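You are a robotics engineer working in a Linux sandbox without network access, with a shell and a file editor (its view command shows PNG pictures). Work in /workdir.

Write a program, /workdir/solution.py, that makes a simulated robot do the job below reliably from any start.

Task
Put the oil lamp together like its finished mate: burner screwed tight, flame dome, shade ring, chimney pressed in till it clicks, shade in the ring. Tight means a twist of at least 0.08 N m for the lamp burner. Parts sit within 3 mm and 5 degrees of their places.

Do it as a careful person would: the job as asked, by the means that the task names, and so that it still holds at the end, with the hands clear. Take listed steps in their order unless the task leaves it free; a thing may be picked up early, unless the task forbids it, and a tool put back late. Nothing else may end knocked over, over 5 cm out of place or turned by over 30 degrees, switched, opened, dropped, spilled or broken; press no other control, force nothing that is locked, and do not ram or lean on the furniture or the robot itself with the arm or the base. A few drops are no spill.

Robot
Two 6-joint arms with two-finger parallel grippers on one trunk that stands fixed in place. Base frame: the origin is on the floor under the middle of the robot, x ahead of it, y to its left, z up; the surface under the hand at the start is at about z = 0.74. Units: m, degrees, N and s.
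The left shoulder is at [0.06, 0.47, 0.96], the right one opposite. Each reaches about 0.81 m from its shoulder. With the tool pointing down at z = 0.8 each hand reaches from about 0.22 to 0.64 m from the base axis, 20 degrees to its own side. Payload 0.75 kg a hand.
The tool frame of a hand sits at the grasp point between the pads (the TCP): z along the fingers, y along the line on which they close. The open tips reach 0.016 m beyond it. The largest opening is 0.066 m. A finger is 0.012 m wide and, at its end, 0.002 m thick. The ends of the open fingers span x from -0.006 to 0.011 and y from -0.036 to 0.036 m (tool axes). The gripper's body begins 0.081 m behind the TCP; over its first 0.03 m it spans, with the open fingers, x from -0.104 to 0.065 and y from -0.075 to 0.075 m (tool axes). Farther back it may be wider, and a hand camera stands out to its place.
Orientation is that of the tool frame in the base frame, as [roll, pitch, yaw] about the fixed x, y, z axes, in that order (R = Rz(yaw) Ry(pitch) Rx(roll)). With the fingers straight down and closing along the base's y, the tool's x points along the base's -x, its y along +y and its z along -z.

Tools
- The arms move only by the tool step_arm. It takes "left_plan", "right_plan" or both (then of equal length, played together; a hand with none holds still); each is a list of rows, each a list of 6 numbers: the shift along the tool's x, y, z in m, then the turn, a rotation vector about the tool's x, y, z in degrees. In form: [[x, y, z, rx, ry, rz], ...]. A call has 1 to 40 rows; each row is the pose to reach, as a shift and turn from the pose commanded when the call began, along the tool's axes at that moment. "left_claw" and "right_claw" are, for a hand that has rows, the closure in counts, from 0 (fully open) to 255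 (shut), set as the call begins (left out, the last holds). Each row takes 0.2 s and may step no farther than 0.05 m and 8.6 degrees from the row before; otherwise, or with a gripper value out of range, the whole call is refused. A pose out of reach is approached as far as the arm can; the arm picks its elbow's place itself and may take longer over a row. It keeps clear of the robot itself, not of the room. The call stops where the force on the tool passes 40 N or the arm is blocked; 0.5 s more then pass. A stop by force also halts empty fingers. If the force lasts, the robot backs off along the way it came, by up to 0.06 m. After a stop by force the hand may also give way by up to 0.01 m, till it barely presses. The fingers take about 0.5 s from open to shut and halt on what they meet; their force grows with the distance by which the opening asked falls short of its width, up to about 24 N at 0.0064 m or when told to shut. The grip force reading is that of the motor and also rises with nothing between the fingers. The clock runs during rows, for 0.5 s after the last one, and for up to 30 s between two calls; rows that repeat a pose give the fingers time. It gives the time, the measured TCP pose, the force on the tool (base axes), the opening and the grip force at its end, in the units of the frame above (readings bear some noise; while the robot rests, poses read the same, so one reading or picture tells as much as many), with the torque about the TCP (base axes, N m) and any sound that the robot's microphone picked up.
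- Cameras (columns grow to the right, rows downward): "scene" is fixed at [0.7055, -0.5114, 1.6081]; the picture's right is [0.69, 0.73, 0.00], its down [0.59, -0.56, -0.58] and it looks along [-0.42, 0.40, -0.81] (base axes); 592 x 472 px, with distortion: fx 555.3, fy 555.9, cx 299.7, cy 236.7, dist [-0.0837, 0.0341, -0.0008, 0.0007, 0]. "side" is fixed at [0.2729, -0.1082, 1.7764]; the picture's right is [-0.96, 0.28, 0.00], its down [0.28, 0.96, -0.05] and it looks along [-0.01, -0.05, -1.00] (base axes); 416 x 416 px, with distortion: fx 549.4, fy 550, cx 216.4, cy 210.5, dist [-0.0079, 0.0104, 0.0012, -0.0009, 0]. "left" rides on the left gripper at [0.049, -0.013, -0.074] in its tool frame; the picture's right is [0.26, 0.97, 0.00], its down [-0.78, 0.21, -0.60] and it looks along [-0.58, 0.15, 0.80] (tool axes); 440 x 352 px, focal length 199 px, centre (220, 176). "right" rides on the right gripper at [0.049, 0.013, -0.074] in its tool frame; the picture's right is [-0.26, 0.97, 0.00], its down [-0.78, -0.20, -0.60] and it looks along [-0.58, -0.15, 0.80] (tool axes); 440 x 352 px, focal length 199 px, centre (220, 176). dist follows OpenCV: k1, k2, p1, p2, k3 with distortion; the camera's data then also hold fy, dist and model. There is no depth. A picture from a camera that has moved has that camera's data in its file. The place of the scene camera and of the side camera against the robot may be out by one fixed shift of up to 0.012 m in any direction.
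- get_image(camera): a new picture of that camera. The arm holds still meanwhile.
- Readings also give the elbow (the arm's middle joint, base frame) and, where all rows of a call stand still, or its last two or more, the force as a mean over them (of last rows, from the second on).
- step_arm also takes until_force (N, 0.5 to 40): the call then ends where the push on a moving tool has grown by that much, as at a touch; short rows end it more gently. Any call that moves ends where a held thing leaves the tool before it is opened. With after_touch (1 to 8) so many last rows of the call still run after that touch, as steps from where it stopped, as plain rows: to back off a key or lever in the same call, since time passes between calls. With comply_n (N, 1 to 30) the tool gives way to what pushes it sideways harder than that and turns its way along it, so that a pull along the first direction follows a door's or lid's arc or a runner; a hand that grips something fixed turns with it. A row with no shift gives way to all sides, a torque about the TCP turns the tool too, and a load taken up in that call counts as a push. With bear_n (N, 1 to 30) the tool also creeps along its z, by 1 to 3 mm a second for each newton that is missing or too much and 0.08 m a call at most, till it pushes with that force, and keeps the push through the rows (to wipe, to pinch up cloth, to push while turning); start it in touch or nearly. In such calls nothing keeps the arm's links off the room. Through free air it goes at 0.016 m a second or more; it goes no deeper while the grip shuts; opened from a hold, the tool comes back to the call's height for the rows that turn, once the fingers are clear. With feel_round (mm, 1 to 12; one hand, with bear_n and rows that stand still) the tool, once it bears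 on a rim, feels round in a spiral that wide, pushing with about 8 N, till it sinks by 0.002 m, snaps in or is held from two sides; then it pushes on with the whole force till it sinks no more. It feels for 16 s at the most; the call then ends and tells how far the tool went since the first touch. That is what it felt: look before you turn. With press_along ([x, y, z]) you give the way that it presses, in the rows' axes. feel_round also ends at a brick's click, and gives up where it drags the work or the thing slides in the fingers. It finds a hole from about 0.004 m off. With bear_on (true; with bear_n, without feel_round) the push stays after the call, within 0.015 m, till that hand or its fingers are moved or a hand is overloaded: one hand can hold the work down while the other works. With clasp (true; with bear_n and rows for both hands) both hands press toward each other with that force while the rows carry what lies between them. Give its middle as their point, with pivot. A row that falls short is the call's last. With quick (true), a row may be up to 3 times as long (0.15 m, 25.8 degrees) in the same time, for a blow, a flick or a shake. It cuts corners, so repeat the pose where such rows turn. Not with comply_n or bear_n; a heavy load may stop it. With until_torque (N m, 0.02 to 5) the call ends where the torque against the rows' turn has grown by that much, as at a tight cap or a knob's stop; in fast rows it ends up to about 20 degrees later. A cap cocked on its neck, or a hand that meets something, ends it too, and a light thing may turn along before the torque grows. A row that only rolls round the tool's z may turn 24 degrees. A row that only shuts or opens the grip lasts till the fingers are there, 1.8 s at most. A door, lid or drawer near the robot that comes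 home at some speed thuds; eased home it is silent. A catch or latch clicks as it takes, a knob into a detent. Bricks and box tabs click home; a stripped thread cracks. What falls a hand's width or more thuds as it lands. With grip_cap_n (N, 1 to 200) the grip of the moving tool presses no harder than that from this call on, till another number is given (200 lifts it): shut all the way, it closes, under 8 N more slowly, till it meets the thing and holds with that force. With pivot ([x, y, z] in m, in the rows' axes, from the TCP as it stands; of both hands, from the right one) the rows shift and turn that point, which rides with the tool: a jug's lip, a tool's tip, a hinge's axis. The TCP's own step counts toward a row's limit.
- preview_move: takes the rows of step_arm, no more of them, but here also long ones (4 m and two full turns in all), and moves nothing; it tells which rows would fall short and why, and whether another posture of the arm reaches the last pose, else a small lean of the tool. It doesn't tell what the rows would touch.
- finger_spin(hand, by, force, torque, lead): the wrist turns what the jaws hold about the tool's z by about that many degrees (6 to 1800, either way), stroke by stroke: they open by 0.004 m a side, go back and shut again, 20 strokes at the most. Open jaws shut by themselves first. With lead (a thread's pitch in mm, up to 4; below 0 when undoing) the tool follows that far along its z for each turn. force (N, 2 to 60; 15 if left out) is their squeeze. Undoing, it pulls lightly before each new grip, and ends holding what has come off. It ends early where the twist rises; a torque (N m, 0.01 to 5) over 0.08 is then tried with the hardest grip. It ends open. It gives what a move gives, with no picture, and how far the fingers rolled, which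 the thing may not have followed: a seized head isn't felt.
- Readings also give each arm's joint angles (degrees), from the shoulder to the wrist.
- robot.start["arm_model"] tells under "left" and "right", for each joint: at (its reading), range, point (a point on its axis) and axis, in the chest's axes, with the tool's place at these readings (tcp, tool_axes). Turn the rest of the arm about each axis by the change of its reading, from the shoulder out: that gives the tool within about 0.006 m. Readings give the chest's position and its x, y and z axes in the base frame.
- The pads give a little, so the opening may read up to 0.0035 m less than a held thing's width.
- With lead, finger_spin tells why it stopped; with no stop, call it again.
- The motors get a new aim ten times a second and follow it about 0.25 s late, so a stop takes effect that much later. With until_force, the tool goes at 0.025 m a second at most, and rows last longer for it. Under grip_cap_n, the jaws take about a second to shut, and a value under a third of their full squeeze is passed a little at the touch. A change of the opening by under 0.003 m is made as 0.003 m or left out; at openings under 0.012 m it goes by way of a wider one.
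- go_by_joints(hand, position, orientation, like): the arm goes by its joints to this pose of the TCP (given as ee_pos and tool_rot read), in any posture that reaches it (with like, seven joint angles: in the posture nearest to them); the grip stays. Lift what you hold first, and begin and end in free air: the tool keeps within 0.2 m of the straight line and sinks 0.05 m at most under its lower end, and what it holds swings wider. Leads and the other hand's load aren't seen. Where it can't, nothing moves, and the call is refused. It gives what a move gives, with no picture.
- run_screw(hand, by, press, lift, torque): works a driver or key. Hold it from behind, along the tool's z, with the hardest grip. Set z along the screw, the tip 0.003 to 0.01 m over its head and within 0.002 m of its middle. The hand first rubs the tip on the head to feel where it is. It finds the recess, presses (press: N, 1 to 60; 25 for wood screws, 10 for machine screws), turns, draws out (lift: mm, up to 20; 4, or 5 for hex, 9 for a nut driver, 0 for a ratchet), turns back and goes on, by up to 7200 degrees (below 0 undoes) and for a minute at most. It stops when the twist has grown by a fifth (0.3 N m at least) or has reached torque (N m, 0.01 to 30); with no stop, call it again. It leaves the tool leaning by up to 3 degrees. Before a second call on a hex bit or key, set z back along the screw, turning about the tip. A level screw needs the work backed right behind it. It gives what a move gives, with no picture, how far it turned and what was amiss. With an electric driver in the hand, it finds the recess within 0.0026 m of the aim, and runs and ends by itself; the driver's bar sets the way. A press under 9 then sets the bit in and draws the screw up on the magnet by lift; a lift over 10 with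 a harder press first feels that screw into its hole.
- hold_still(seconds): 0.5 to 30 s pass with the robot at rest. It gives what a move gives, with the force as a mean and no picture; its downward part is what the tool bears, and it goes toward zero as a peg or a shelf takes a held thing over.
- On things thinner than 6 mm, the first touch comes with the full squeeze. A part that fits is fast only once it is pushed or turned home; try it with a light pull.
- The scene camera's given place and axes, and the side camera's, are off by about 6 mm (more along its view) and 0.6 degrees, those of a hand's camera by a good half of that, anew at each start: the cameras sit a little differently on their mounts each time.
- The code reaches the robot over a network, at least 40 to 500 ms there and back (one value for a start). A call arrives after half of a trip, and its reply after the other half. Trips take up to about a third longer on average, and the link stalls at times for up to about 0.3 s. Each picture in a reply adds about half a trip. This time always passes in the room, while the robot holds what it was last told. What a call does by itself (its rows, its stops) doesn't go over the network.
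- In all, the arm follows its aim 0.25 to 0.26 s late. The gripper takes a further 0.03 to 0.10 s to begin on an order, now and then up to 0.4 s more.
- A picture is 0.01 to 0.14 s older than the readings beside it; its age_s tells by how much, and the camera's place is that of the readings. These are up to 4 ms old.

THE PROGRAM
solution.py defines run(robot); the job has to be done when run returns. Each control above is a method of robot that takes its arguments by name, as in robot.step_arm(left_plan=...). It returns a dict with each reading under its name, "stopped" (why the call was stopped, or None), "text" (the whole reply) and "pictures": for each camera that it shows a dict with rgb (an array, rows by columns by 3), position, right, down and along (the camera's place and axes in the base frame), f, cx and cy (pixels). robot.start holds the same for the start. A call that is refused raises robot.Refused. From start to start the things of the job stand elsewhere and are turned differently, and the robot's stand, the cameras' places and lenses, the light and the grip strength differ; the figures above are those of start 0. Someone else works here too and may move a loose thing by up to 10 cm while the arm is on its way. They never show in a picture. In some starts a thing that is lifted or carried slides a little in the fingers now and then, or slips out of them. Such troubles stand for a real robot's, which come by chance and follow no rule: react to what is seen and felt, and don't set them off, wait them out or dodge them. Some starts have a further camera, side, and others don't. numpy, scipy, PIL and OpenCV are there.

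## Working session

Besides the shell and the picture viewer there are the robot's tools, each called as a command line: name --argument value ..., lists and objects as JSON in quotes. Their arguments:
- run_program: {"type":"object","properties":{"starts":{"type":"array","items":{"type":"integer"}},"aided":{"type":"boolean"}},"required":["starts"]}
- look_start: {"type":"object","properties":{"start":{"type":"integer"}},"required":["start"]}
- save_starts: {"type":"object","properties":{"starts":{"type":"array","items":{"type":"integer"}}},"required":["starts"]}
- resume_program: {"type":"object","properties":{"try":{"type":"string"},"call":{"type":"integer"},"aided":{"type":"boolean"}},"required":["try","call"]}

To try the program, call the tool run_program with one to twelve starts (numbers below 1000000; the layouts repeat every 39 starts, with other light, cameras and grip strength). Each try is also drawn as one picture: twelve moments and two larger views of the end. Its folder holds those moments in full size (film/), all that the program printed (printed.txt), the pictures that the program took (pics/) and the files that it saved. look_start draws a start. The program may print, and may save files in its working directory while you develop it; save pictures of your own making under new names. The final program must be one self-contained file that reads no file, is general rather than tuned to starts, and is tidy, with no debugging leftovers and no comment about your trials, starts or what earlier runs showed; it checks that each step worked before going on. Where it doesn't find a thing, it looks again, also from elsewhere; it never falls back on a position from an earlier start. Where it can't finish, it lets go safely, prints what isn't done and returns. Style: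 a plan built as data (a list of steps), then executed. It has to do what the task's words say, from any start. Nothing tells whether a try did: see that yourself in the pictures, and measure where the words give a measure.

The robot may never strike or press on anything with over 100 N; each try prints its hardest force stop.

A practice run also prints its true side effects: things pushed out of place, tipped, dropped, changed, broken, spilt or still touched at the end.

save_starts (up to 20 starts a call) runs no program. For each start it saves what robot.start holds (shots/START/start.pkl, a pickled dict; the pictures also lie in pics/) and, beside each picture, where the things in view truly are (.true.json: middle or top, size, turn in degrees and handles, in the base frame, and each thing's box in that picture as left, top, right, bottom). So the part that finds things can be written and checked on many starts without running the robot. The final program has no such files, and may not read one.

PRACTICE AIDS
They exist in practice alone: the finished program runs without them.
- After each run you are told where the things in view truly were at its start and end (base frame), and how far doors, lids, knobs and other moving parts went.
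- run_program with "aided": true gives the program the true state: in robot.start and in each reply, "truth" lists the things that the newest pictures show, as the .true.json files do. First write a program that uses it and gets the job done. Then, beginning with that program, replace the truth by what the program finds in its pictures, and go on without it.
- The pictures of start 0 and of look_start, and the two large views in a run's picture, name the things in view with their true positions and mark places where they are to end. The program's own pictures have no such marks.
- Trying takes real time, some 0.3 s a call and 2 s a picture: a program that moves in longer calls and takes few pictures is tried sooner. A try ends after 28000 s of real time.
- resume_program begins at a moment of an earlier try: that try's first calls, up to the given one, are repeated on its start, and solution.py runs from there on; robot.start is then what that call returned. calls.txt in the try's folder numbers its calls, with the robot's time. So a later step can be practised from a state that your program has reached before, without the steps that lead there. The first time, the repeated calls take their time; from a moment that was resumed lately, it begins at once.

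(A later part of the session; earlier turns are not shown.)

run_program --starts '[0,1018]'

```text
start 0: the program ran to its end; ended at 173 s after 136 calls; force stops 0; side effects: none; picture: runs/009_start0/film.png
truly, at the start (base frame, m): china lamp font middle [0.447, -0.204, 0.788], turned -74.0 degrees; flame dome middle [0.402, -0.116, 0.753], turned 82.0 degrees; shade ring middle [0.505, -0.012, 0.744], turned -53.0 degrees; lamp shade middle [0.465, -0.384, 0.774], turned -4.0 degrees; lamp burner middle [0.283, -0.115, 0.76], turned -24.0 degrees; lamp chimney middle [0.278, -0.407, 0.76], turned 40.0 degrees; cracked idler wheel middle [0.398, 0.245, 0.745], turned -90.0 degrees; new idler wheel middle [0.308, 0.25, 0.745], turned -90.0 degrees; green scrap tray middle [0.513, 0.225, 0.751], turned -90.0 degrees; finished oil lamp middle [0.698, -0.12, 0.851], turned -120.0 degrees; tent card middle [0.678, 0.0, 0.765], turned -90.0 degrees
truly, at the end (base frame, m): china lamp font middle [0.447, -0.204, 0.788], turned -74.0 degrees; flame dome middle [0.402, -0.116, 0.753], turned 82.0 degrees; shade ring middle [0.505, -0.012, 0.744], turned -53.0 degrees; lamp shade middle [0.465, -0.384, 0.774], turned -4.0 degrees; lamp burner middle [0.283, -0.115, 0.76], turned -24.0 degrees; lamp chimney middle [0.278, -0.407, 0.76], turned 40.0 degrees; finished oil lamp middle [0.698, -0.12, 0.851], turned -120.0 degrees; portable record player middle [0.428, 0.44, 0.796], turned -90.0 degrees; tent card middle [0.678, 0.0, 0.765], turned -90.0 degrees; green scrap tray middle [0.513, 0.225, 0.751], turned -90.0 degrees; cracked idler wheel middle [0.398, 0.245, 0.745], turned -90.0 degrees; new idler wheel middle [0.308,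 0.25, 0.745], turned -90.0 degrees; turntable platter middle [0.368, 0.668, 0.76], turned -90.0 degrees

start 1018: the program ran to its end; ended at 159 s after 136 calls; force stops 0; side effects: none; picture: runs/009_start1018/film.png
truly, at the start (base frame, m): china lamp font middle [0.552, -0.203, 0.788], turned -50.0 degrees; flame dome middle [0.563, -0.294, 0.753], turned -92.0 degrees; shade ring middle [0.592, 0.023, 0.744], turned 130.0 degrees; lamp shade middle [0.39, -0.187, 0.774], turned 157.0 degrees; lamp burner middle [0.408, -0.026, 0.76], turned 5.0 degrees; lamp chimney middle [0.355, -0.391, 0.76], turned 176.0 degrees; new idler wheel middle [0.358, 0.25, 0.745], turned -90.0 degrees; cracked idler wheel middle [0.448, 0.245, 0.745], turned -90.0 degrees; green scrap tray middle [0.563, 0.225, 0.751], turned -90.0 degrees; tent card middle [0.728, 0.0, 0.765], turned -90.0 degrees
truly, at the end (base frame, m): china lamp font middle [0.552, -0.203, 0.788], turned -50.0 degrees; flame dome middle [0.563, -0.294, 0.753], turned -92.0 degrees; shade ring middle [0.592, 0.023, 0.744], turned 130.0 degrees; lamp shade middle [0.39, -0.187, 0.774], turned 157.0 degrees; lamp burner middle [0.408, -0.026, 0.76], turned 5.0 degrees; lamp chimney middle [0.355, -0.391, 0.76], turned 176.0 degrees; portable record player middle [0.478, 0.44, 0.796], turned -90.0 degrees; finished oil lamp middle [0.748, -0.12, 0.851], turned -120.0 degrees; cracked idler wheel middle [0.448, 0.245, 0.745], turned -90.0 degrees; tent card middle [0.728, 0.0, 0.765], turned -90.0 degrees; new idler wheel middle [0.358, 0.25, 0.745], turned -90.0 degrees; green scrap tray middle [0.563, 0.225, 0.751], turned -90.0 degrees
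```

```bash
cd /workdir; ls; ls dev runs; wc -l dev/*.py
```

```text
dev
out
pics
runs
shots
solution.py
start0
dev:
ba.py
base0.py
cal0.py
cal1.py
err.py
err2.py
ex1.py
ex2.py
fing.py
fric.py
grid.py
kin0.py
lib0.py
mont.py
tr.py
v0.py
zo.py

runs:
003_start0
004_start0
005_start0
006_start2
006_start27
007_start7
008_start25
008_start27
009_start0
009_start1018
   57 dev/ba.py
   33 dev/base0.py
   25 dev/cal0.py
   90 dev/cal1.py
   15 dev/err.py
   24 dev/err2.py
   22 dev/ex1.py
   31 dev/ex2.py
   41 dev/fing.py
   35 dev/fric.py
   12 dev/grid.py
   23 dev/kin0.py
   54 dev/lib0.py
   16 dev/mont.py
    7 dev/tr.py
   88 dev/v0.py
   10 dev/zo.py
  583 total
```

```bash
cd /workdir/dev; cat base0.py kin0.py ex1.py v0.py
```

```text
import numpy as np, pickle, time, builtins
_LOG=open('log.txt','w')
def print(*a): builtins.print(*a,file=_LOG,flush=True)
from scipy.spatial.transform import Rotation as Rot
def Rm(rpy): return Rot.from_euler('xyz',rpy,degrees=True).as_matrix()
def rpy(R): return Rot.from_matrix(R).as_euler('xyz',degrees=True)
def unit(v): v=np.asarray(v,float); return v/np.linalg.norm(v)
def tool(az,el=90,roll=0):
    """fingers point towards azimuth az, el degrees below level; camera on top/outside"""
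    a,e=np.radians([az,el])
    z=np.array([np.cos(a)*np.cos(e),np.sin(a)*np.cos(e),-np.sin(e)])
    y=np.array([-np.sin(a),np.cos(a),0])
    return np.column_stack([np.cross(y,z),y,z])@Rot.from_euler('z',roll,degrees=True).as_matrix()
class B:
    def __init__(s,robot):
        s.robot=robot; s.r=dict(robot.start); s.log=[('start',{},robot.start)]
    def call(s,name,**k):
        t=time.time()
        r=getattr(s.robot,name)(**k); s.log.append((name,k,r))
        if name!='preview_move': s.r.update(r)
        s.dt=time.time()-t
        return r
    def pose(s,h): return np.array(s.r[h+'_ee_pos']),Rm(s.r[h+'_tool_rot'])
    def rows(s,h,p,R,step=0.04,turn=7.0):
        p0,R0=s.pose(h); d=R0.T@(np.asarray(p)-p0); w=Rot.from_matrix(R0.T@R).as_rotvec(degrees=True)
        n=int(min(40,max(1,np.ceil(np.linalg.norm(d)/step),np.ceil(np.linalg.norm(w)/turn))))
        return [list(map(float,np.r_[d,w]*(i+1)/n)) for i in range(n)]
    def move(s,h,p,R,step=0.04,**k):
        r=s.call('step_arm',**{h+'_plan':s.rows(h,p,R,step)},**k)
        p1,R1=s.pose(h)
        print('move',h,np.round(p,3),'err',np.round((p1-p)*1e3,1),np.round(Rot.from_matrix(R1@R.T).as_rotvec(degrees=True),1),r['stopped'],'F',r[h+'_wrist_force'],'J',r[h+'_joint angles'],list(r.get('pictures',{})),round(s.dt,1))
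        return r
    def save(s): pickle.dump(s.log,open('log.pkl','wb'))
def Rz(a): return Rot.from_euler('z',a,degrees=True).as_matrix()
def Ry(a): return Rot.from_euler('y',a,degrees=True).as_matrix()
def Rx(a): return Rot.from_euler('x',a,degrees=True).as_matrix()
SH={'left':np.array([0.06,0.47,0.96]),'right':np.array([0.06,-0.47,0.96])}
SG={'left':-1,'right':1}
UP=np.array([0.05955,0,0.3]); FORE=0.3; HAND=0.1997
T0=Ry(90)@Rz(180)
def fk(h,q):
    s=SG[h]
    R=Rz(s*q[0])@Ry(q[1]); p=SH[h]+R@UP
    R=R@Ry(q[2]-90); p=p+R[:,0]*FORE
    R=R@Rx(s*q[3])@Ry(q[4])@Rx(s*q[5]); p=p+R[:,0]*HAND
    return p,R@Ry(90)
def ik(h,p,R):
    s=SG[h]; w=p-R[:,2]*HAND-SH[h]; a=np.degrees(np.arctan2(w[1],w[0])); r=np.hypot(*w[:2]); L=np.linalg.norm(UP); d=np.linalg.norm(w)
    if d>L+FORE: return None
    off=np.degrees(np.arctan2(UP[0],UP[2]))
    q2=90-np.degrees(np.arctan2(w[2],r))-np.degrees(np.arccos((L*L+d*d-FORE**2)/(2*L*d)))-off
    q3=180-np.degrees(np.arccos((L*L+FORE**2-d*d)/(2*L*FORE)))+off
    M=(Rz(a)@Ry(q2+q3-90)).T@R@Ry(-90)
    e=Rot.from_matrix(M).as_euler('XYX',degrees=True)
    if abs(e[0])>90: e=np.array([e[0]+180,-e[1],e[2]+180]); e=(e+180)%360-180
    return np.array([s*a,q2,q3,s*e[0],e[1],s*e[2]])
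class C(B):
    def __init__(s,robot):
        super().__init__(robot); s.cmd={h:s.pose(h) for h in SH}
    def q(s,h): return ik(h,*s.pose(h))
    def qm(s,h): return np.delete(s.r[h+'_joint angles'],2)
    def gbj(s,h,p,R):
        q=ik(h,np.array(p),R)
        r=s.call('go_by_joints',hand=h,position=list(map(float,p)),orientation=list(map(float,rpy(R))),like=list(map(float,np.insert(q,2,0))))
        s.cmd[h]=(np.array(p),R); s.rep(h,'gbj'); return r
    def rep(s,h,tag):
        p,R=s.cmd[h]; q=ik(h,p,R); p1,R1=s.pose(h)
        print(tag,h,np.round(p,4),'dp',np.round((p1-p)*1e3,1),'dq',np.round(s.qm(h)-q,2) if q is not None else None,'F',s.r[h+'_wrist_force'],s.r[h+'_ft_torque'],s.r['stopped'],s.r['time'])
    def path(s,h,poses,tag='path',**k):
        p0,R0=s.cmd[h]
        rows=[list(map(float,np.r_[R0.T@(p-p0),Rot.from_matrix(R0.T@R).as_rotvec(degrees=True)])) for p,R in poses]
        r=s.call('step_arm',**{h+'_plan':rows},**k); s.cmd[h]=poses[-1]; s.rep(h,tag); return r
    def go(s,h,p,R,step=0.04,turn=7,tag='go',hold=0,**k):
        p=np.array(p,float); p0,R0=s.cmd[h]; w=Rot.from_matrix(R0.T@R).as_rotvec(degrees=True)
        n=int(min(40,max(1,np.ceil(np.linalg.norm(p-p0)/step),np.ceil(np.linalg.norm(w)/turn))))
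        return s.path(h,[(p0+(p-p0)*t,R0@Rot.from_rotvec(w*t,degrees=True).as_matrix()) for t in np.arange(1,n+1)/n]+[(p,R)]*hold,tag,**k)
    def pic(s,*cams):
        for c in cams: s.call('get_image',camera=c)
import numpy as np, cv2
from scipy.spatial.transform import Rotation as Rot
def unit(v): v=np.asarray(v,float); return v/np.linalg.norm(v)
def rv(w): return Rot.from_rotvec(w).as_matrix()
def frame(a):
    a=unit(a); x=unit(np.cross([0,1,0],a)) if abs(a[1])<0.9 else unit(np.cross(a,[0,0,1])); return np.column_stack([x,np.cross(a,x),a])
class View:
    def __init__(s,pic):
        s.rgb=pic['rgb']; s.pos=np.array(pic['position'],float)
        U,_,V=np.linalg.svd(np.array([pic['right'],pic['down'],pic['along']],float).T); s.R=U@V
        s.f=np.array([pic['f'],pic.get('fy',pic['f'])]); s.c=np.array([pic['cx'],pic['cy']])-0.5; s.dist=np.array(pic.get('dist',np.zeros(5)),float)
        s.img=s.rgb.astype(np.float32); s.h,s.w=s.rgb.shape[:2]; s.free=np.ones((s.h,s.w),np.float32)
    def lens(s,X):
        z=np.maximum(X[...,2],1e-3); x,y=X[...,0]/z,X[...,1]/z
        if s.dist.any():
            k1,k2,p1,p2,k3=s.dist; r=np.minimum(x*x+y*y,1.0); g=1+r*(k1+r*(k2+r*k3))
            x,y=x*g+2*p1*x*y+p2*(r+2*x*x),y*g+p1*(r+2*y*y)+2*p2*x*y
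        return np.stack([x,y],-1)*s.f+s.c
    def project(s,P): return s.lens((P-s.pos)@s.R)
def sample(img,uv):
    uv=uv.astype(np.float32); return cv2.remap(img,uv[...,0],uv[...,1],cv2.INTER_LINEAR,borderMode=cv2.BORDER_CONSTANT)
class Lathe:
    def __init__(s,prof,crease=50):
        s.P=np.array(prof,float)/1000; A,B=s.P,np.roll(s.P,-1,0); d=B-A; s.len=np.hypot(*d.T); s.N=np.c_[d[:,1],-d[:,0]]/s.len[:,None]
        s.top=s.P[:,1].max(); s.rad=s.P[:,0].max(); s.crease=np.cos(np.radians(crease))
        s.res=0.0001; g=np.zeros((int(s.top/s.res)+5,int(s.rad/s.res)+5),np.uint8)
        cv2.fillPoly(g,[np.round(s.P/s.res+[0,2]).astype(np.int32)],1); g[:,0]=g[:,1]; s.solid=cv2.erode(g,np.ones((3,3),np.uint8))
    def inside(s,X):
        i=np.clip(X[...,2]/s.res+2.5,0,s.solid.shape[0]-1).astype(int); j=np.minimum(np.hypot(X[...,0],X[...,1])/s.res+.5,s.solid.shape[1]-1).astype(int)
        return s.solid[i,j]>0
    def hides(s,X,eye):
        d=unit_rows(eye-X); t=np.linspace(0.03,1,70)**2*np.hypot(s.top,2*s.rad)
        return s.inside(X[:,None]+d[:,None]*t[:,None]).any(1)
    def edges(s,eye,step):
        """points, tangents, outward, is silhouette, (i,j,t)"""
        rho,az,h=np.hypot(eye[0],eye[1]),np.arctan2(eye[1],eye[0]),eye[2]; out=[]; n=len(s.P)
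        for i in range(n):
            (r,z),nb,na=s.P[i],s.N[i],s.N[i-1]; j=(i+1)%n
            if r>0:
                m=max(8,int(2*np.pi*r/step)); ph=(np.arange(m)+.5*(i%2))*2*np.pi/m
                fa,fb=[k[0]*(rho*np.cos(ph)-r)+k[1]*(h-z) for k in (na,nb)]
                convex=na[0]*nb[1]-na[1]*nb[0]>0
                sil=(fa*fb<0)&convex; cr=(fa>0)&(fb>0)&(na@nb<s.crease); k=sil|cr; c,sn=np.cos(ph[k]+az),np.sin(ph[k]+az); nm=na+nb; o=np.ones(len(c))
                out.append(np.c_[r*c,r*sn,z*o,-sn,c,0*o,nm[0]*c,nm[0]*sn,nm[1]*o,sil[k],i*o,i*o,0*o])
            if abs(nb[0])>1e-6 and max(r,s.P[j,0])>0:
                co=(nb[0]*r-nb[1]*(h-z))/(nb[0]*max(rho,1e-6))
                if abs(co)<1 and nb[0]>0:
                    m=max(1,int(round(s.len[i]/step))); t=(np.arange(m)+.5)/m; Q=s.P[i]+(s.P[j]-s.P[i])*t[:,None]; o=np.ones(m); d=(s.P[j]-s.P[i])/s.len[i]
                    for sg in(-1,1):
                        c,sn=np.cos(az+sg*np.arccos(co)),np.sin(az+sg*np.arccos(co))
                        out.append(np.c_[Q[:,0]*c,Q[:,0]*sn,Q[:,1],d[0]*c*o,d[0]*sn*o,d[1]*o,nb[0]*c*o,nb[0]*sn*o,nb[1]*o,o,i*o,j*o,t])
        E=np.vstack(out); E=E[~s.hides(E[:,:3]+E[:,6:9]*0.0001,eye)]
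        return E
def unit_rows(v): return v/np.maximum(np.linalg.norm(v,axis=-1,keepdims=True),1e-12)
def outline(v,sh,p,R,px=3):
    eye=R.T@(v.pos-p); E=sh.edges(eye,px*np.linalg.norm(eye-[0,0,sh.top/2])/v.f[0])
    X=E[:,:3]@R.T+p; uv=v.project(X); t=unit_rows(v.project(X+E[:,3:6]@R.T*1e-4)-uv); n=np.c_[t[:,1],-t[:,0]]
    n*=np.sign(((v.project(X+E[:,6:9]@R.T*1e-4)-uv)*n).sum(1))[:,None]
    return E,X,uv,n
def search(v,uv,n,reach,img=None,pol=None):
    t=np.arange(-reach-1,reach+1.01,0.5); S=uv[:,None]+n[:,None]*t[:,None]; tg=np.c_[-n[:,1],n[:,0]][:,None]
    C=sum(sample(v.img if img is None else img,S+tg*k) for k in(-1,0,1))/3
    G=C[:,:-2]-C[:,2:]
    if img is None:
        m=G.mean(-1,keepdims=True); g=np.sqrt((m[...,0])**2+4*((G-m)**2).sum(-1))
    else: g=np.maximum(G,0)
    t=t[1:-1]; w=np.exp(-0.5*(t/(reach*0.9))**2); pk=np.zeros_like(g); pk[:,1:-1]=g[:,1:-1]*((g[:,1:-1]>=g[:,:-2])&(g[:,1:-1]>g[:,2:]))
    k=np.clip((pk*w).argmax(1),1,len(t)-2); i=np.arange(len(k)); a,b,c=g[i,k-1],g[i,k],g[i,k+1]
    d=t[k]+0.5*np.clip(0.5*(a-c)/np.minimum(a-2*b+c,-1e-6),-1,1)
    ok=sample(v.free,S).min(1)>0.99
    return d,pk[i,k]*ok,ok
def show(v,items,box=None,z=4,g=0.7):
    pts=[outline(v,sh,p,R,1.5) for sh,p,R in items]
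    if box is None:
        U=np.vstack([q[2] for q in pts]); box=np.r_[U.min(0)-8,U.max(0)+8]
    x0,y0,x1,y1=box; M=np.array([[-z,0,x1*z],[0,-z,y1*z]],float)
    im=cv2.warpAffine((255*(v.rgb[...,::-1]/255.)**g).astype(np.uint8),M,(int((x1-x0)*z),int((y1-y0)*z)),flags=cv2.INTER_CUBIC)
    for E,X,uv,n in pts:
        for u,e in zip(uv@M[:,:2].T+M[:,2],E): cv2.circle(im,(int(u[0]*8),int(u[1]*8)),6,(0,0,255) if e[9] else (0,255,0),-1,cv2.LINE_AA,3)
    return im
PROF=dict(
font=[(0,0),(38,0),(38,3),(26,8.5),(14.5,15),(11.5,24),(13,33),(24,40),(36,48),(41,58),(38,69),(27,80),(14.5,86),(14.5,96),(11,96),(11,88),(0,88)],
burner=[(0,0),(10,0),(10,6),(13,6),(21,14),(24,14.5),(24,16),(21.5,16),(21.5,24),(5.5,24),(5.5,39),(4.5,40),(0,40)],
dome=[(11.3,0),(12.5,0),(12.5,18),(11,22.5),(7.5,27),(6.5,27),(10,22),(11.3,18)],
rim=[(41,0),(49.5,0),(50.5,9),(49.5,9),(48,2),(41,2)],
hub=[(22.5,0),(25.5,0),(25.5,7),(22.5,7)],
chimney=[(0,0),(17,0),(17,15),(21.5,33),(21.5,43),(17.5,58),(13.5,75),(12.5,108),(0,108)],
shade=[(44,0),(46,0),(46,8),(49,12),(48.5,25),(44.5,40),(35,53),(24.5,60),(24.5,69),(21,69),(21,59),(33,50),(45,25)])
```

```bash
cd /workdir/dev; cat cal0.py cal1.py tr.py grid.py fric.py ex2.py; cat ../shots/0/pics/*side*.true.json 2>/dev/null | head -c 3000; ls ../shots/0 ../shots/0/pics
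```

```text
import sys,pickle; sys.path.insert(0,'/workdir/dev')
from v0 import *
from grid import grid
NAMES={'china lamp font':['font'],'lamp burner':['burner'],'flame dome':['dome'],'shade ring':['rim','hub'],'lamp shade':['shade'],'lamp chimney':['chimney']}
def loadrun(d):
    L=pickle.load(open(f'/workdir/runs/{d}/log.pkl','rb')); T={}; st={}; pics=[]
    for i,(n,k,r) in enumerate(L):
        for t in r.get('truth',[]): T[t['name']]=t
        st.update(r)
        for c,p in r.get('pictures',{}).items(): pics.append((i,c,p,dict(st)))
    return T,pics
def items(T):
    o=[]
    for n,t in T.items():
        c=np.array(t['centre'])
        if n=='finished oil lamp': o.append(('font',np.r_[c[:2],0.74],np.eye(3),n))
        if n in NAMES and n!='lamp chimney':
            o+=[(k,np.r_[c[:2],0.74],np.eye(3),n) for k in NAMES[n]]
    return o
if __name__=='__main__':
    S={k:Lathe(p) for k,p in PROF.items()}
    T,pics=loadrun('007_start7'); ims=[]
    for i,c,p,st in pics:
        if i in(12,22,42,67): ims.append(show(View(p),[(S[k],p_,R) for k,p_,R,_ in items(T)],(0,0,440,352),1.8))
    grid(ims,2,'/workdir/out/g.png')
from cal0 import *
def Rm(r): return Rot.from_euler('xyz',r,degrees=True).as_matrix()
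SEC=np.array([[3.7,9.7,3,16],[-6,20.2,19.7,-30],[-9,26.4,28.7,-45],[-12,31.3,24,-60],[-14,20,26.8,-75]])
def fingermask(v,eye,Rc,gap,grow=9):
    im=np.zeros((352,440),np.uint8)
    for s in(-1,1):
        Q=[np.array([[x,s*(gap*500+y),q[3]] for x in q[:2] for y in(0,q[2])])/1000 for q in SEC]
        for a,b in zip(Q,Q[1:]):
            X=(np.vstack([a,b])-eye)@Rc; X[:,2]=np.maximum(X[:,2],0.004)
            cv2.fillConvexPoly(im,cv2.convexHull((v.lens(X)*16).astype(np.int32)),1,8,4)
    return cv2.dilate(im,cv2.getStructuringElement(cv2.MORPH_ELLIPSE,(2*grow+1,)*2))
def ramp(x,a,b): return np.clip((x-a)/(b-a),0,1)
def classes(v):
    I=cv2.GaussianBlur(v.img,(0,0),0.7)+4; L=np.log(I); a,b=L[...,0]-L[...,1],L[...,1]-L[...,2]
    k=(abs(a)<0.1)&(abs(b)<0.15)&(I[...,1]>50)&(I[...,1]<150)
    a=a-np.median(a[k]); b=b-np.median(b[k])
    return dict(blue=ramp(-a-b,0.2,0.5),brass=ramp(b,0.2,0.55)*ramp(a,0.55,0.42)*ramp(a,-0.05,0.05),pink=ramp(a,0.07,0.17)*ramp(b,0.22,0.14)*ramp(I[...,0],50,80))
COL=dict(font='blue',burner='brass',dome='brass',rim='brass',hub='brass',shade='pink')
def mask(v,sh,p,R):
    im=np.zeros((v.h,v.w),np.uint8); ph=np.linspace(0,2*np.pi,33)
    X=np.stack([np.outer(sh.P[:,0],np.cos(ph)),np.outer(sh.P[:,0],np.sin(ph)),np.outer(sh.P[:,1],np.ones(33))],-1)@R.T+p
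    if (((X-v.pos)@v.R)[...,2]<0.02).any(): return im
    U=(v.project(X)*16).astype(np.int32); V=np.roll(U,-1,0)
    for q in np.stack([U[:,:-1],U[:,1:],V[:,1:],V[:,:-1]],2).reshape(-1,4,2): cv2.fillConvexPoly(im,q,1,8,4)
    return im
S={k:Lathe(p) for k,p in PROF.items()}
def gather(v,its,S,reach,C=None):
    out=[]
    for n,(k,p,R,_) in enumerate(its):
        c=(p+R[:,2]*S[k].top/2-v.pos)@v.R
        if c[2]<0.07 or abs(c[0]/c[2])>1.4 or abs(c[1]/c[2])>1.2: continue
        E,X,uv,nn=outline(v,S[k],p,R); keep=(((X-v.pos)@v.R)[:,2]>0.03)&(uv>0).all(1)&(uv<[v.w,v.h]).all(1)
        for m,(k2,p2,R2,_) in enumerate(its):
            if m!=n and k2!='chimney':
                e=R2.T@(v.pos-p2); Y=(X-p2)@R2; d=unit_rows(Y-e); t0=((np.array([0,0,S[k2].top/2])-e)*d).sum(1)
                t=t0[:,None]+np.linspace(-.06,.06,80); keep&=~(S[k2].inside(e+d[:,None]*t[...,None])&(t<np.linalg.norm(Y-e,axis=1)[:,None])).any(1)
        if C is not None:
            keep&=E[:,9]>0
            if k=='font': keep&=E[:,2]<0.085
            if k not in COL: continue
        if keep.sum()<3: continue
        E,X,uv,nn=E[keep],X[keep],uv[keep],nn[keep]
        d,g,ok=search(v,uv,nn,reach,None if C is None else C[COL[k]])
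        w=ramp(g,0.05,0.2) if C is not None else ramp(g,2,10)
        out.append((n,E,X,uv,nn,d,w))
    return out
def campose(v,its,S,coarse=True):
    p0,R0=v.pos.copy(),v.R.copy(); C=classes(v)
    if coarse:
      for rep in range(2):
        sc=0
        for col in C:
            m=np.zeros((v.h,v.w),np.float32)
            for k,p,R,_ in its:
                if COL.get(k)==col: mm=mask(v,S[k],p,R); m+=mm/np.sqrt(mm.sum()+100)
            m=cv2.GaussianBlur(m,(0,0),2)-cv2.GaussianBlur(m,(0,0),12)
            sc=sc+cv2.matchTemplate(np.pad((C[col]*v.free).astype(np.float32),45),m,cv2.TM_CCORR)
        j,i=np.unravel_index(sc.argmax(),sc.shape); v.R=v.R@rv(np.array([j-45,-(i-45),0])/230.)
    for reach,useC in ([(20,1),(16,1),(12,1),(12,1),(8,1),(8,1),(5,1),(5,1),(3,1)] if coarse else [])+[(2.5,0),(2,0),(1.5,0)]:
        G=gather(v,its,S,reach,C if useC else None)
        if not G: return None
        X,uv,nn,d,w=[np.concatenate([g[k] for g in G]) for k in(2,3,4,5,6)]
        Y=(X-v.pos)@v.R; J=np.column_stack([((v.lens(Y-e*1e-5@v.R)-uv)*nn).sum(1)/1e-5 for e in np.eye(3)]+[((v.lens((X-v.pos)@(rv(e*1e-5)@v.R))-uv)*nn).sum(1)/1e-5 for e in np.eye(3)])
        x0=np.r_[v.pos-p0,Rot.from_matrix(v.R@R0.T).as_rotvec()]; Pi=np.diag(1/np.array([.015]*3+[.08]*3)**2)*(reach**2/2); x=np.zeros(6)
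        for it in range(6):
            r=d-J@x; ww=w/(1+(r/(reach*(0.4 if it<2 else .25)))**2)**(1 if it<3 else 2); H=J.T@(J*ww[:,None])+Pi; x=np.linalg.solve(H,J.T@(ww*d)-Pi@x0)
        v.pos=v.pos+x[:3]; v.R=rv(x[3:])@v.R
    r=d-J@x
    return ((abs(r)<0.7)*w).sum()/len(w),len(w),np.sqrt(np.diag(np.linalg.inv(H))),[its[g[0]][0] for g in G]
def handview(c,p,st):
    v=View(p); R=Rm(st[c+'_tool_rot']); t=np.array(st[c+'_ee_pos']); v.eye,v.Rc=R.T@(v.pos-t),R.T@v.R; v.read=(t,R); v.q=np.delete(st[c+'_joint angles'],2); v.hand=c
    m=fingermask(v,v.eye,v.Rc,st[c+'_finger_gap']); dark=cv2.dilate((cv2.GaussianBlur(v.img.max(2),(0,0),1)<60).astype(np.uint8),np.ones((5,5),np.uint8))
    v.free=1-np.maximum(m*dark,cv2.erode(m,np.ones((13,13),np.uint8))).astype(np.float32); v.F=st[c+'_wrist_force']; v.Tq=st[c+'_ft_torque']
    return v
if __name__=='__main__':
    out=[]
    for run in ['003_start0','004_start0','005_start0','007_start7','008_start25','008_start27']:
        T,pics=loadrun(run)
        for i,c,p,st in pics:
            if c not in('left','right'): continue
            Tn=dict(T); Tn.update({t['name']:t for t in st['truth']})
            if run=='008_start27' and 0<i<40: continue
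            v=handview(c,p,st); its=items(Tn); p0,R0=v.pos,v.R
            r=campose(v,its,S)
            if r is None: continue
            out.append((run,i,v,its,r,p0,R0))
    pickle.dump(out,open('/workdir/out/cams.pkl','wb'))
    print([(o[0][:3],o[1],round(o[4][0],2)) for o in out])
    ims=[show(o[2],[(S[k],p_,R) for k,p_,R,_ in o[3]],(0,0,440,352),1.8) for o in out if o[0]=='007_start7' and o[1] in(12,22,42,67)]
    grid(ims,2,'/workdir/out/g.png')
import json,glob,pickle,numpy as np
def load(i): return pickle.load(open(f'/workdir/shots/{i}/start.pkl','rb'))
def truth(i):
    th={}
    for f in glob.glob(f'/workdir/shots/{i}/pics/*.true.json'):
        for t in json.load(open(f))['things']: th[t['name']]=t
    return th
import sys,cv2,numpy as np
def grid(ims,n,path,scale=1):
    ims=[cv2.resize(i,None,fx=scale,fy=scale,interpolation=cv2.INTER_CUBIC if scale>1 else cv2.INTER_AREA) if scale!=1 else i for i in ims]
    h=max(i.shape[0] for i in ims); w=max(i.shape[1] for i in ims)
    out=np.zeros((h*((len(ims)+n-1)//n),w*n,3),np.uint8)
    for k,im in enumerate(ims): out[(k//n)*h:(k//n)*h+im.shape[0],(k%n)*w:(k%n)*w+im.shape[1]]=im
    cv2.imwrite(path,out)
if __name__=='__main__':
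    ims=[]
    for f in sys.argv[4:]:
        im=cv2.imread(f); cv2.putText(im,f.split('/')[-1][:-4],(3,14),0,0.5,(0,255,255),1); ims.append(im)
    grid(ims,int(sys.argv[2]),sys.argv[1],float(sys.argv[3]))
from lib0 import *
import builtins; print=builtins.print
np.set_printoptions(linewidth=200,suppress=True,precision=2)
def jac(h,q):
    p,R=fk(h,q); J=[]
    for e in np.eye(6):
        p1,R1=fk(h,q+e*0.01); J.append(np.r_[p1-p,Rot.from_matrix(R1@R.T).as_rotvec()]/np.radians(0.01))
    return np.array(J).T
def grav(h,q):
    R1=Rz(SG[h]*q[0]); R2=R1@Ry(q[1]); R3=R2@Ry(q[2]-90); R4=R3@Rx(SG[h]*q[3]); z=fk(h,q)[1][:,2]
    return np.array([(R1.T@R2@UP)[0],(R1.T@R3)[0,0]*0.3,(R1.T@z)[0]*.2,np.cross(z,[0,0,-1])@R4[:,0]*SG[h]*.2,np.cross(z,[0,0,-1])@R4[:,1]*.2])
D=[]
for run in ['004_start0','006_start2','006_start27','007_start7','008_start25','008_start27']:
    L=pickle.load(open(f'/workdir/runs/{run}/log.pkl','rb')); cmd={}; prev={h:np.delete(L[0][2][h+'_joint angles'],2) for h in SH}
    for n,k,r in L:
        for h in SH:
            if n=='go_by_joints' and k['hand']==h: c0=None; cmd[h]=(np.array(k['position']),Rm(k['orientation']))
            elif n=='step_arm' and h+'_plan' in k and h in cmd:
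                f=lambda row:(cmd[h][0]+cmd[h][1]@row[:3],cmd[h][1]@Rot.from_rotvec(row[3:],degrees=True).as_matrix())
                rows=np.array([[0]*6]+k[h+'_plan'],float); c0=ik(h,*f(rows[-2])); cmd[h]=f(rows[-1])
            else: continue
            q=np.delete(r[h+'_joint angles'],2); c=ik(h,*cmd[h])
            if c is not None and abs(q-c).max()<4 and 'reach' not in r['text'] and abs(q[4])>12:
                tau=jac(h,q).T@np.r_[r[h+'_wrist_force'],r[h+'_ft_torque']]
                D.append((run,n,q,q-c,(q-prev[h]) if c0 is None else c-c0,tau,grav(h,q)))
            prev[h]=q
print(len(D))
dq,mv,tau,g=[np.array([d[i] for d in D]) for i in(3,4,5,6)]; runs=np.array([d[0] for d in D]); gb=np.array([d[1]=='go_by_joints' for d in D])
for j,gi in [(0,[]),(1,[0,1,2]),(2,[1,2]),(3,[3]),(4,[4]),(5,[])]:
    A=np.c_[tau[:,j],g[:,gi],np.ones(len(D))]; x=np.linalg.lstsq(A,dq[:,j],rcond=None)[0]; print('joint',j+1,'dq = [tau,g..,1]*',x,'rms',np.std(A@x-dq[:,j]).round(3))
    sag=g[:,gi]@x[1:-1]
    for nm,sel in(('rows',~gb),('gbj',gb)):
      for s in(1,-1):
        k=sel&(mv[:,j]*s>(0.8 if nm=='rows' else 4)); B=np.c_[sag[k],np.ones(k.sum())] if j in(1,2) else np.ones((k.sum(),1)); t=dq[k,j]-(0 if j in(1,2) else sag[k]); y=np.linalg.lstsq(B,t,rcond=None)[0]
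        print('    ',nm,s,k.sum(),y,'rms',np.std(B@y-t).round(2))
CAM={'right':np.array([0.049,0.013,-0.074]),'left':np.array([0.049,-0.013,-0.074])}
def box(x,y,z,n=5): return np.array(np.meshgrid(np.linspace(*x,n),np.linspace(*y,n),np.linspace(*z,n))).reshape(3,-1).T
HP=np.vstack([box((-0.104,0.065),(-0.075,0.075),(-0.12,-0.081),9),box((-0.04,0.04),(-0.04,0.04),(-0.26,-0.12))]+[box((-0.008-0.015*t,0.011+0.012*t),(s*0.033,s*(0.036+0.04*t)),(0.016-0.097*t,)*2,3) for t in np.linspace(0,1,10) for s in(-1,1)])
def clear(T,p,R):
    P=HP@R.T+p; d=P[:,2].min()-0.74
    d=min(d,np.maximum(P[:,0]-0.18,P[:,2]-0.85).min())
    for t in T:
        c=np.array(t['centre']); r=max(t['size'][:2])/2 if t['tilt']<45 else t['size'][2]/2
        d=min(d,np.maximum(np.hypot(*(P[:,:2]-c[:2]).T)-r,P[:,2]-t['foot_top_z'][1]).min())
    return d
def view(b,T,c,dist,look,up=0.14,minc=0.012):
    """camera dist from c, looking down by look degrees"""
    best=None
    for h in SH:
        a0=np.degrees(np.arctan2(*(c[:2]-SH[h][:2])[::-1]))
        for da in range(-50,51,10):
          for extra in (0,10,20,-10):
            el=look+33+extra; R=tool(a0+da,el)
            v=np.array([np.cos(np.radians(a0+da-(9 if h=='right' else -9)))*np.cos(np.radians(look)),np.sin(np.radians(a0+da-(9 if h=='right' else -9)))*np.cos(np.radians(look)),-np.sin(np.radians(look))])
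            p=c-v*dist-R@CAM[h]; qs=[ik(h,p+[0,0,u],R) for u in np.linspace(0,up,5)]
            if any(q is None or abs(q[4])<12 or q[2]<25 or q[2]>150 or q[1]>68 for q in qs) or np.ptp([q[3] for q in qs])>60: continue
            cl=min(clear(T,p+[0,0,u],R) for u in np.linspace(0,up,5))
            if cl<minc: continue
            sc=min(cl,0.03)*1000-abs(extra)*0.5-abs(da)*0.05
            if best is None or sc>best[0]: best=(sc,h,p,R)
    if best is None: print('no view',c,dist,look); return
    _,h,p,R=best
    try: b.gbj(h,p+[0,0,up],R)
    except Exception as e: print('refused',e); return
    b.go(h,p,R,step=0.03); b.pic(h); b.go(h,p+[0,0,up],R)
    b.gbj(h,SH[h]+[0.25,-0.05*np.sign(SH[h][1]),0.1],tool(0,80))
{"time_s": 0.0, "things": [{"name": "china lamp font", "centre": [0.447, -0.204, 0.788], "size": [0.082, 0.082, 0.096], "yaw": -74.0, "tilt": 0, "foot_top_z": [0.74, 0.836], "box": [80, 188, 131, 235]}, {"name": "flame dome", "centre": [0.402, -0.116, 0.753], "size": [0.025, 0.025, 0.027], "yaw": 82.0, "tilt": 0, "foot_top_z": [0.74, 0.767], "box": [137, 245, 151, 258]}, {"name": "shade ring", "centre": [0.505, -0.012, 0.744], "size": [0.101, 0.101, 0.009], "yaw": -53.0, "tilt": 0, "foot_top_z": [0.74, 0.749], "box": [80, 294, 134, 343]}, {"name": "lamp shade", "centre": [0.465, -0.384, 0.774], "size": [0.098, 0.098, 0.069], "yaw": -4.0, "tilt": 0, "foot_top_z": [0.74, 0.809], "box": [45, 112, 100, 150]}, {"name": "lamp burner", "centre": [0.283, -0.115, 0.76], "size": [0.058, 0.048, 0.04], "yaw": -24.0, "tilt": 0, "foot_top_z": [0.74, 0.78], "box": [190, 221, 221, 247]}, {"name": "lamp chimney", "centre": [0.278, -0.407, 0.76], "size": [0.043, 0.043, 0.108], "yaw": 40.0, "tilt": 97, "foot_top_z": [0.732, 0.788], "box": [143, 55, 188, 111]}, {"name": "cracked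 idler wheel", "centre": [0.398, 0.245, 0.745], "size": [0.04, 0.04, 0.01], "yaw": -90.0, "tilt": 0, "foot_top_z": [0.74, 0.75]}, {"name": "new idler wheel", "centre": [0.308, 0.25, 0.745], "size": [0.04, 0.04, 0.01], "yaw": -90.0, "tilt": 0, "foot_top_z": [0.74, 0.75]}, {"name": "green scrap tray", "centre": [0.513, 0.225, 0.751], "size": [0.1, 0.085, 0.022], "yaw": -90.0, "tilt": 0, "foot_top_z": [0.74, 0.762], "box": [110, 414, 156, 428]}, {"name": "finished oil lamp", "centre": [0.698, -0.12, 0.851], "size": [0.1, 0.1, 0.222], "yaw": -120.0, "tilt": 0, "foot_top_z": [0.74, 0.962], "box": [0, 273, 15, 313]}, {"name": "tent card", "centre": [0.678, 0.0, 0.765], "size": [0.11, 0.044, 0.05], "yaw": -90.0, "tilt": 0, "foot_top_z": [0.74, 0.79], "box": [1, 321, 40, 388]}]}../shots/0:
pics
start.pkl

../shots/0/pics:
000_left.json
000_left.png
000_left.true.json
000_right.json
000_right.png
000_right.true.json
000_scene.json
000_scene.png
000_scene.true.json
000_side.json
000_side.png
000_side.true.json
```

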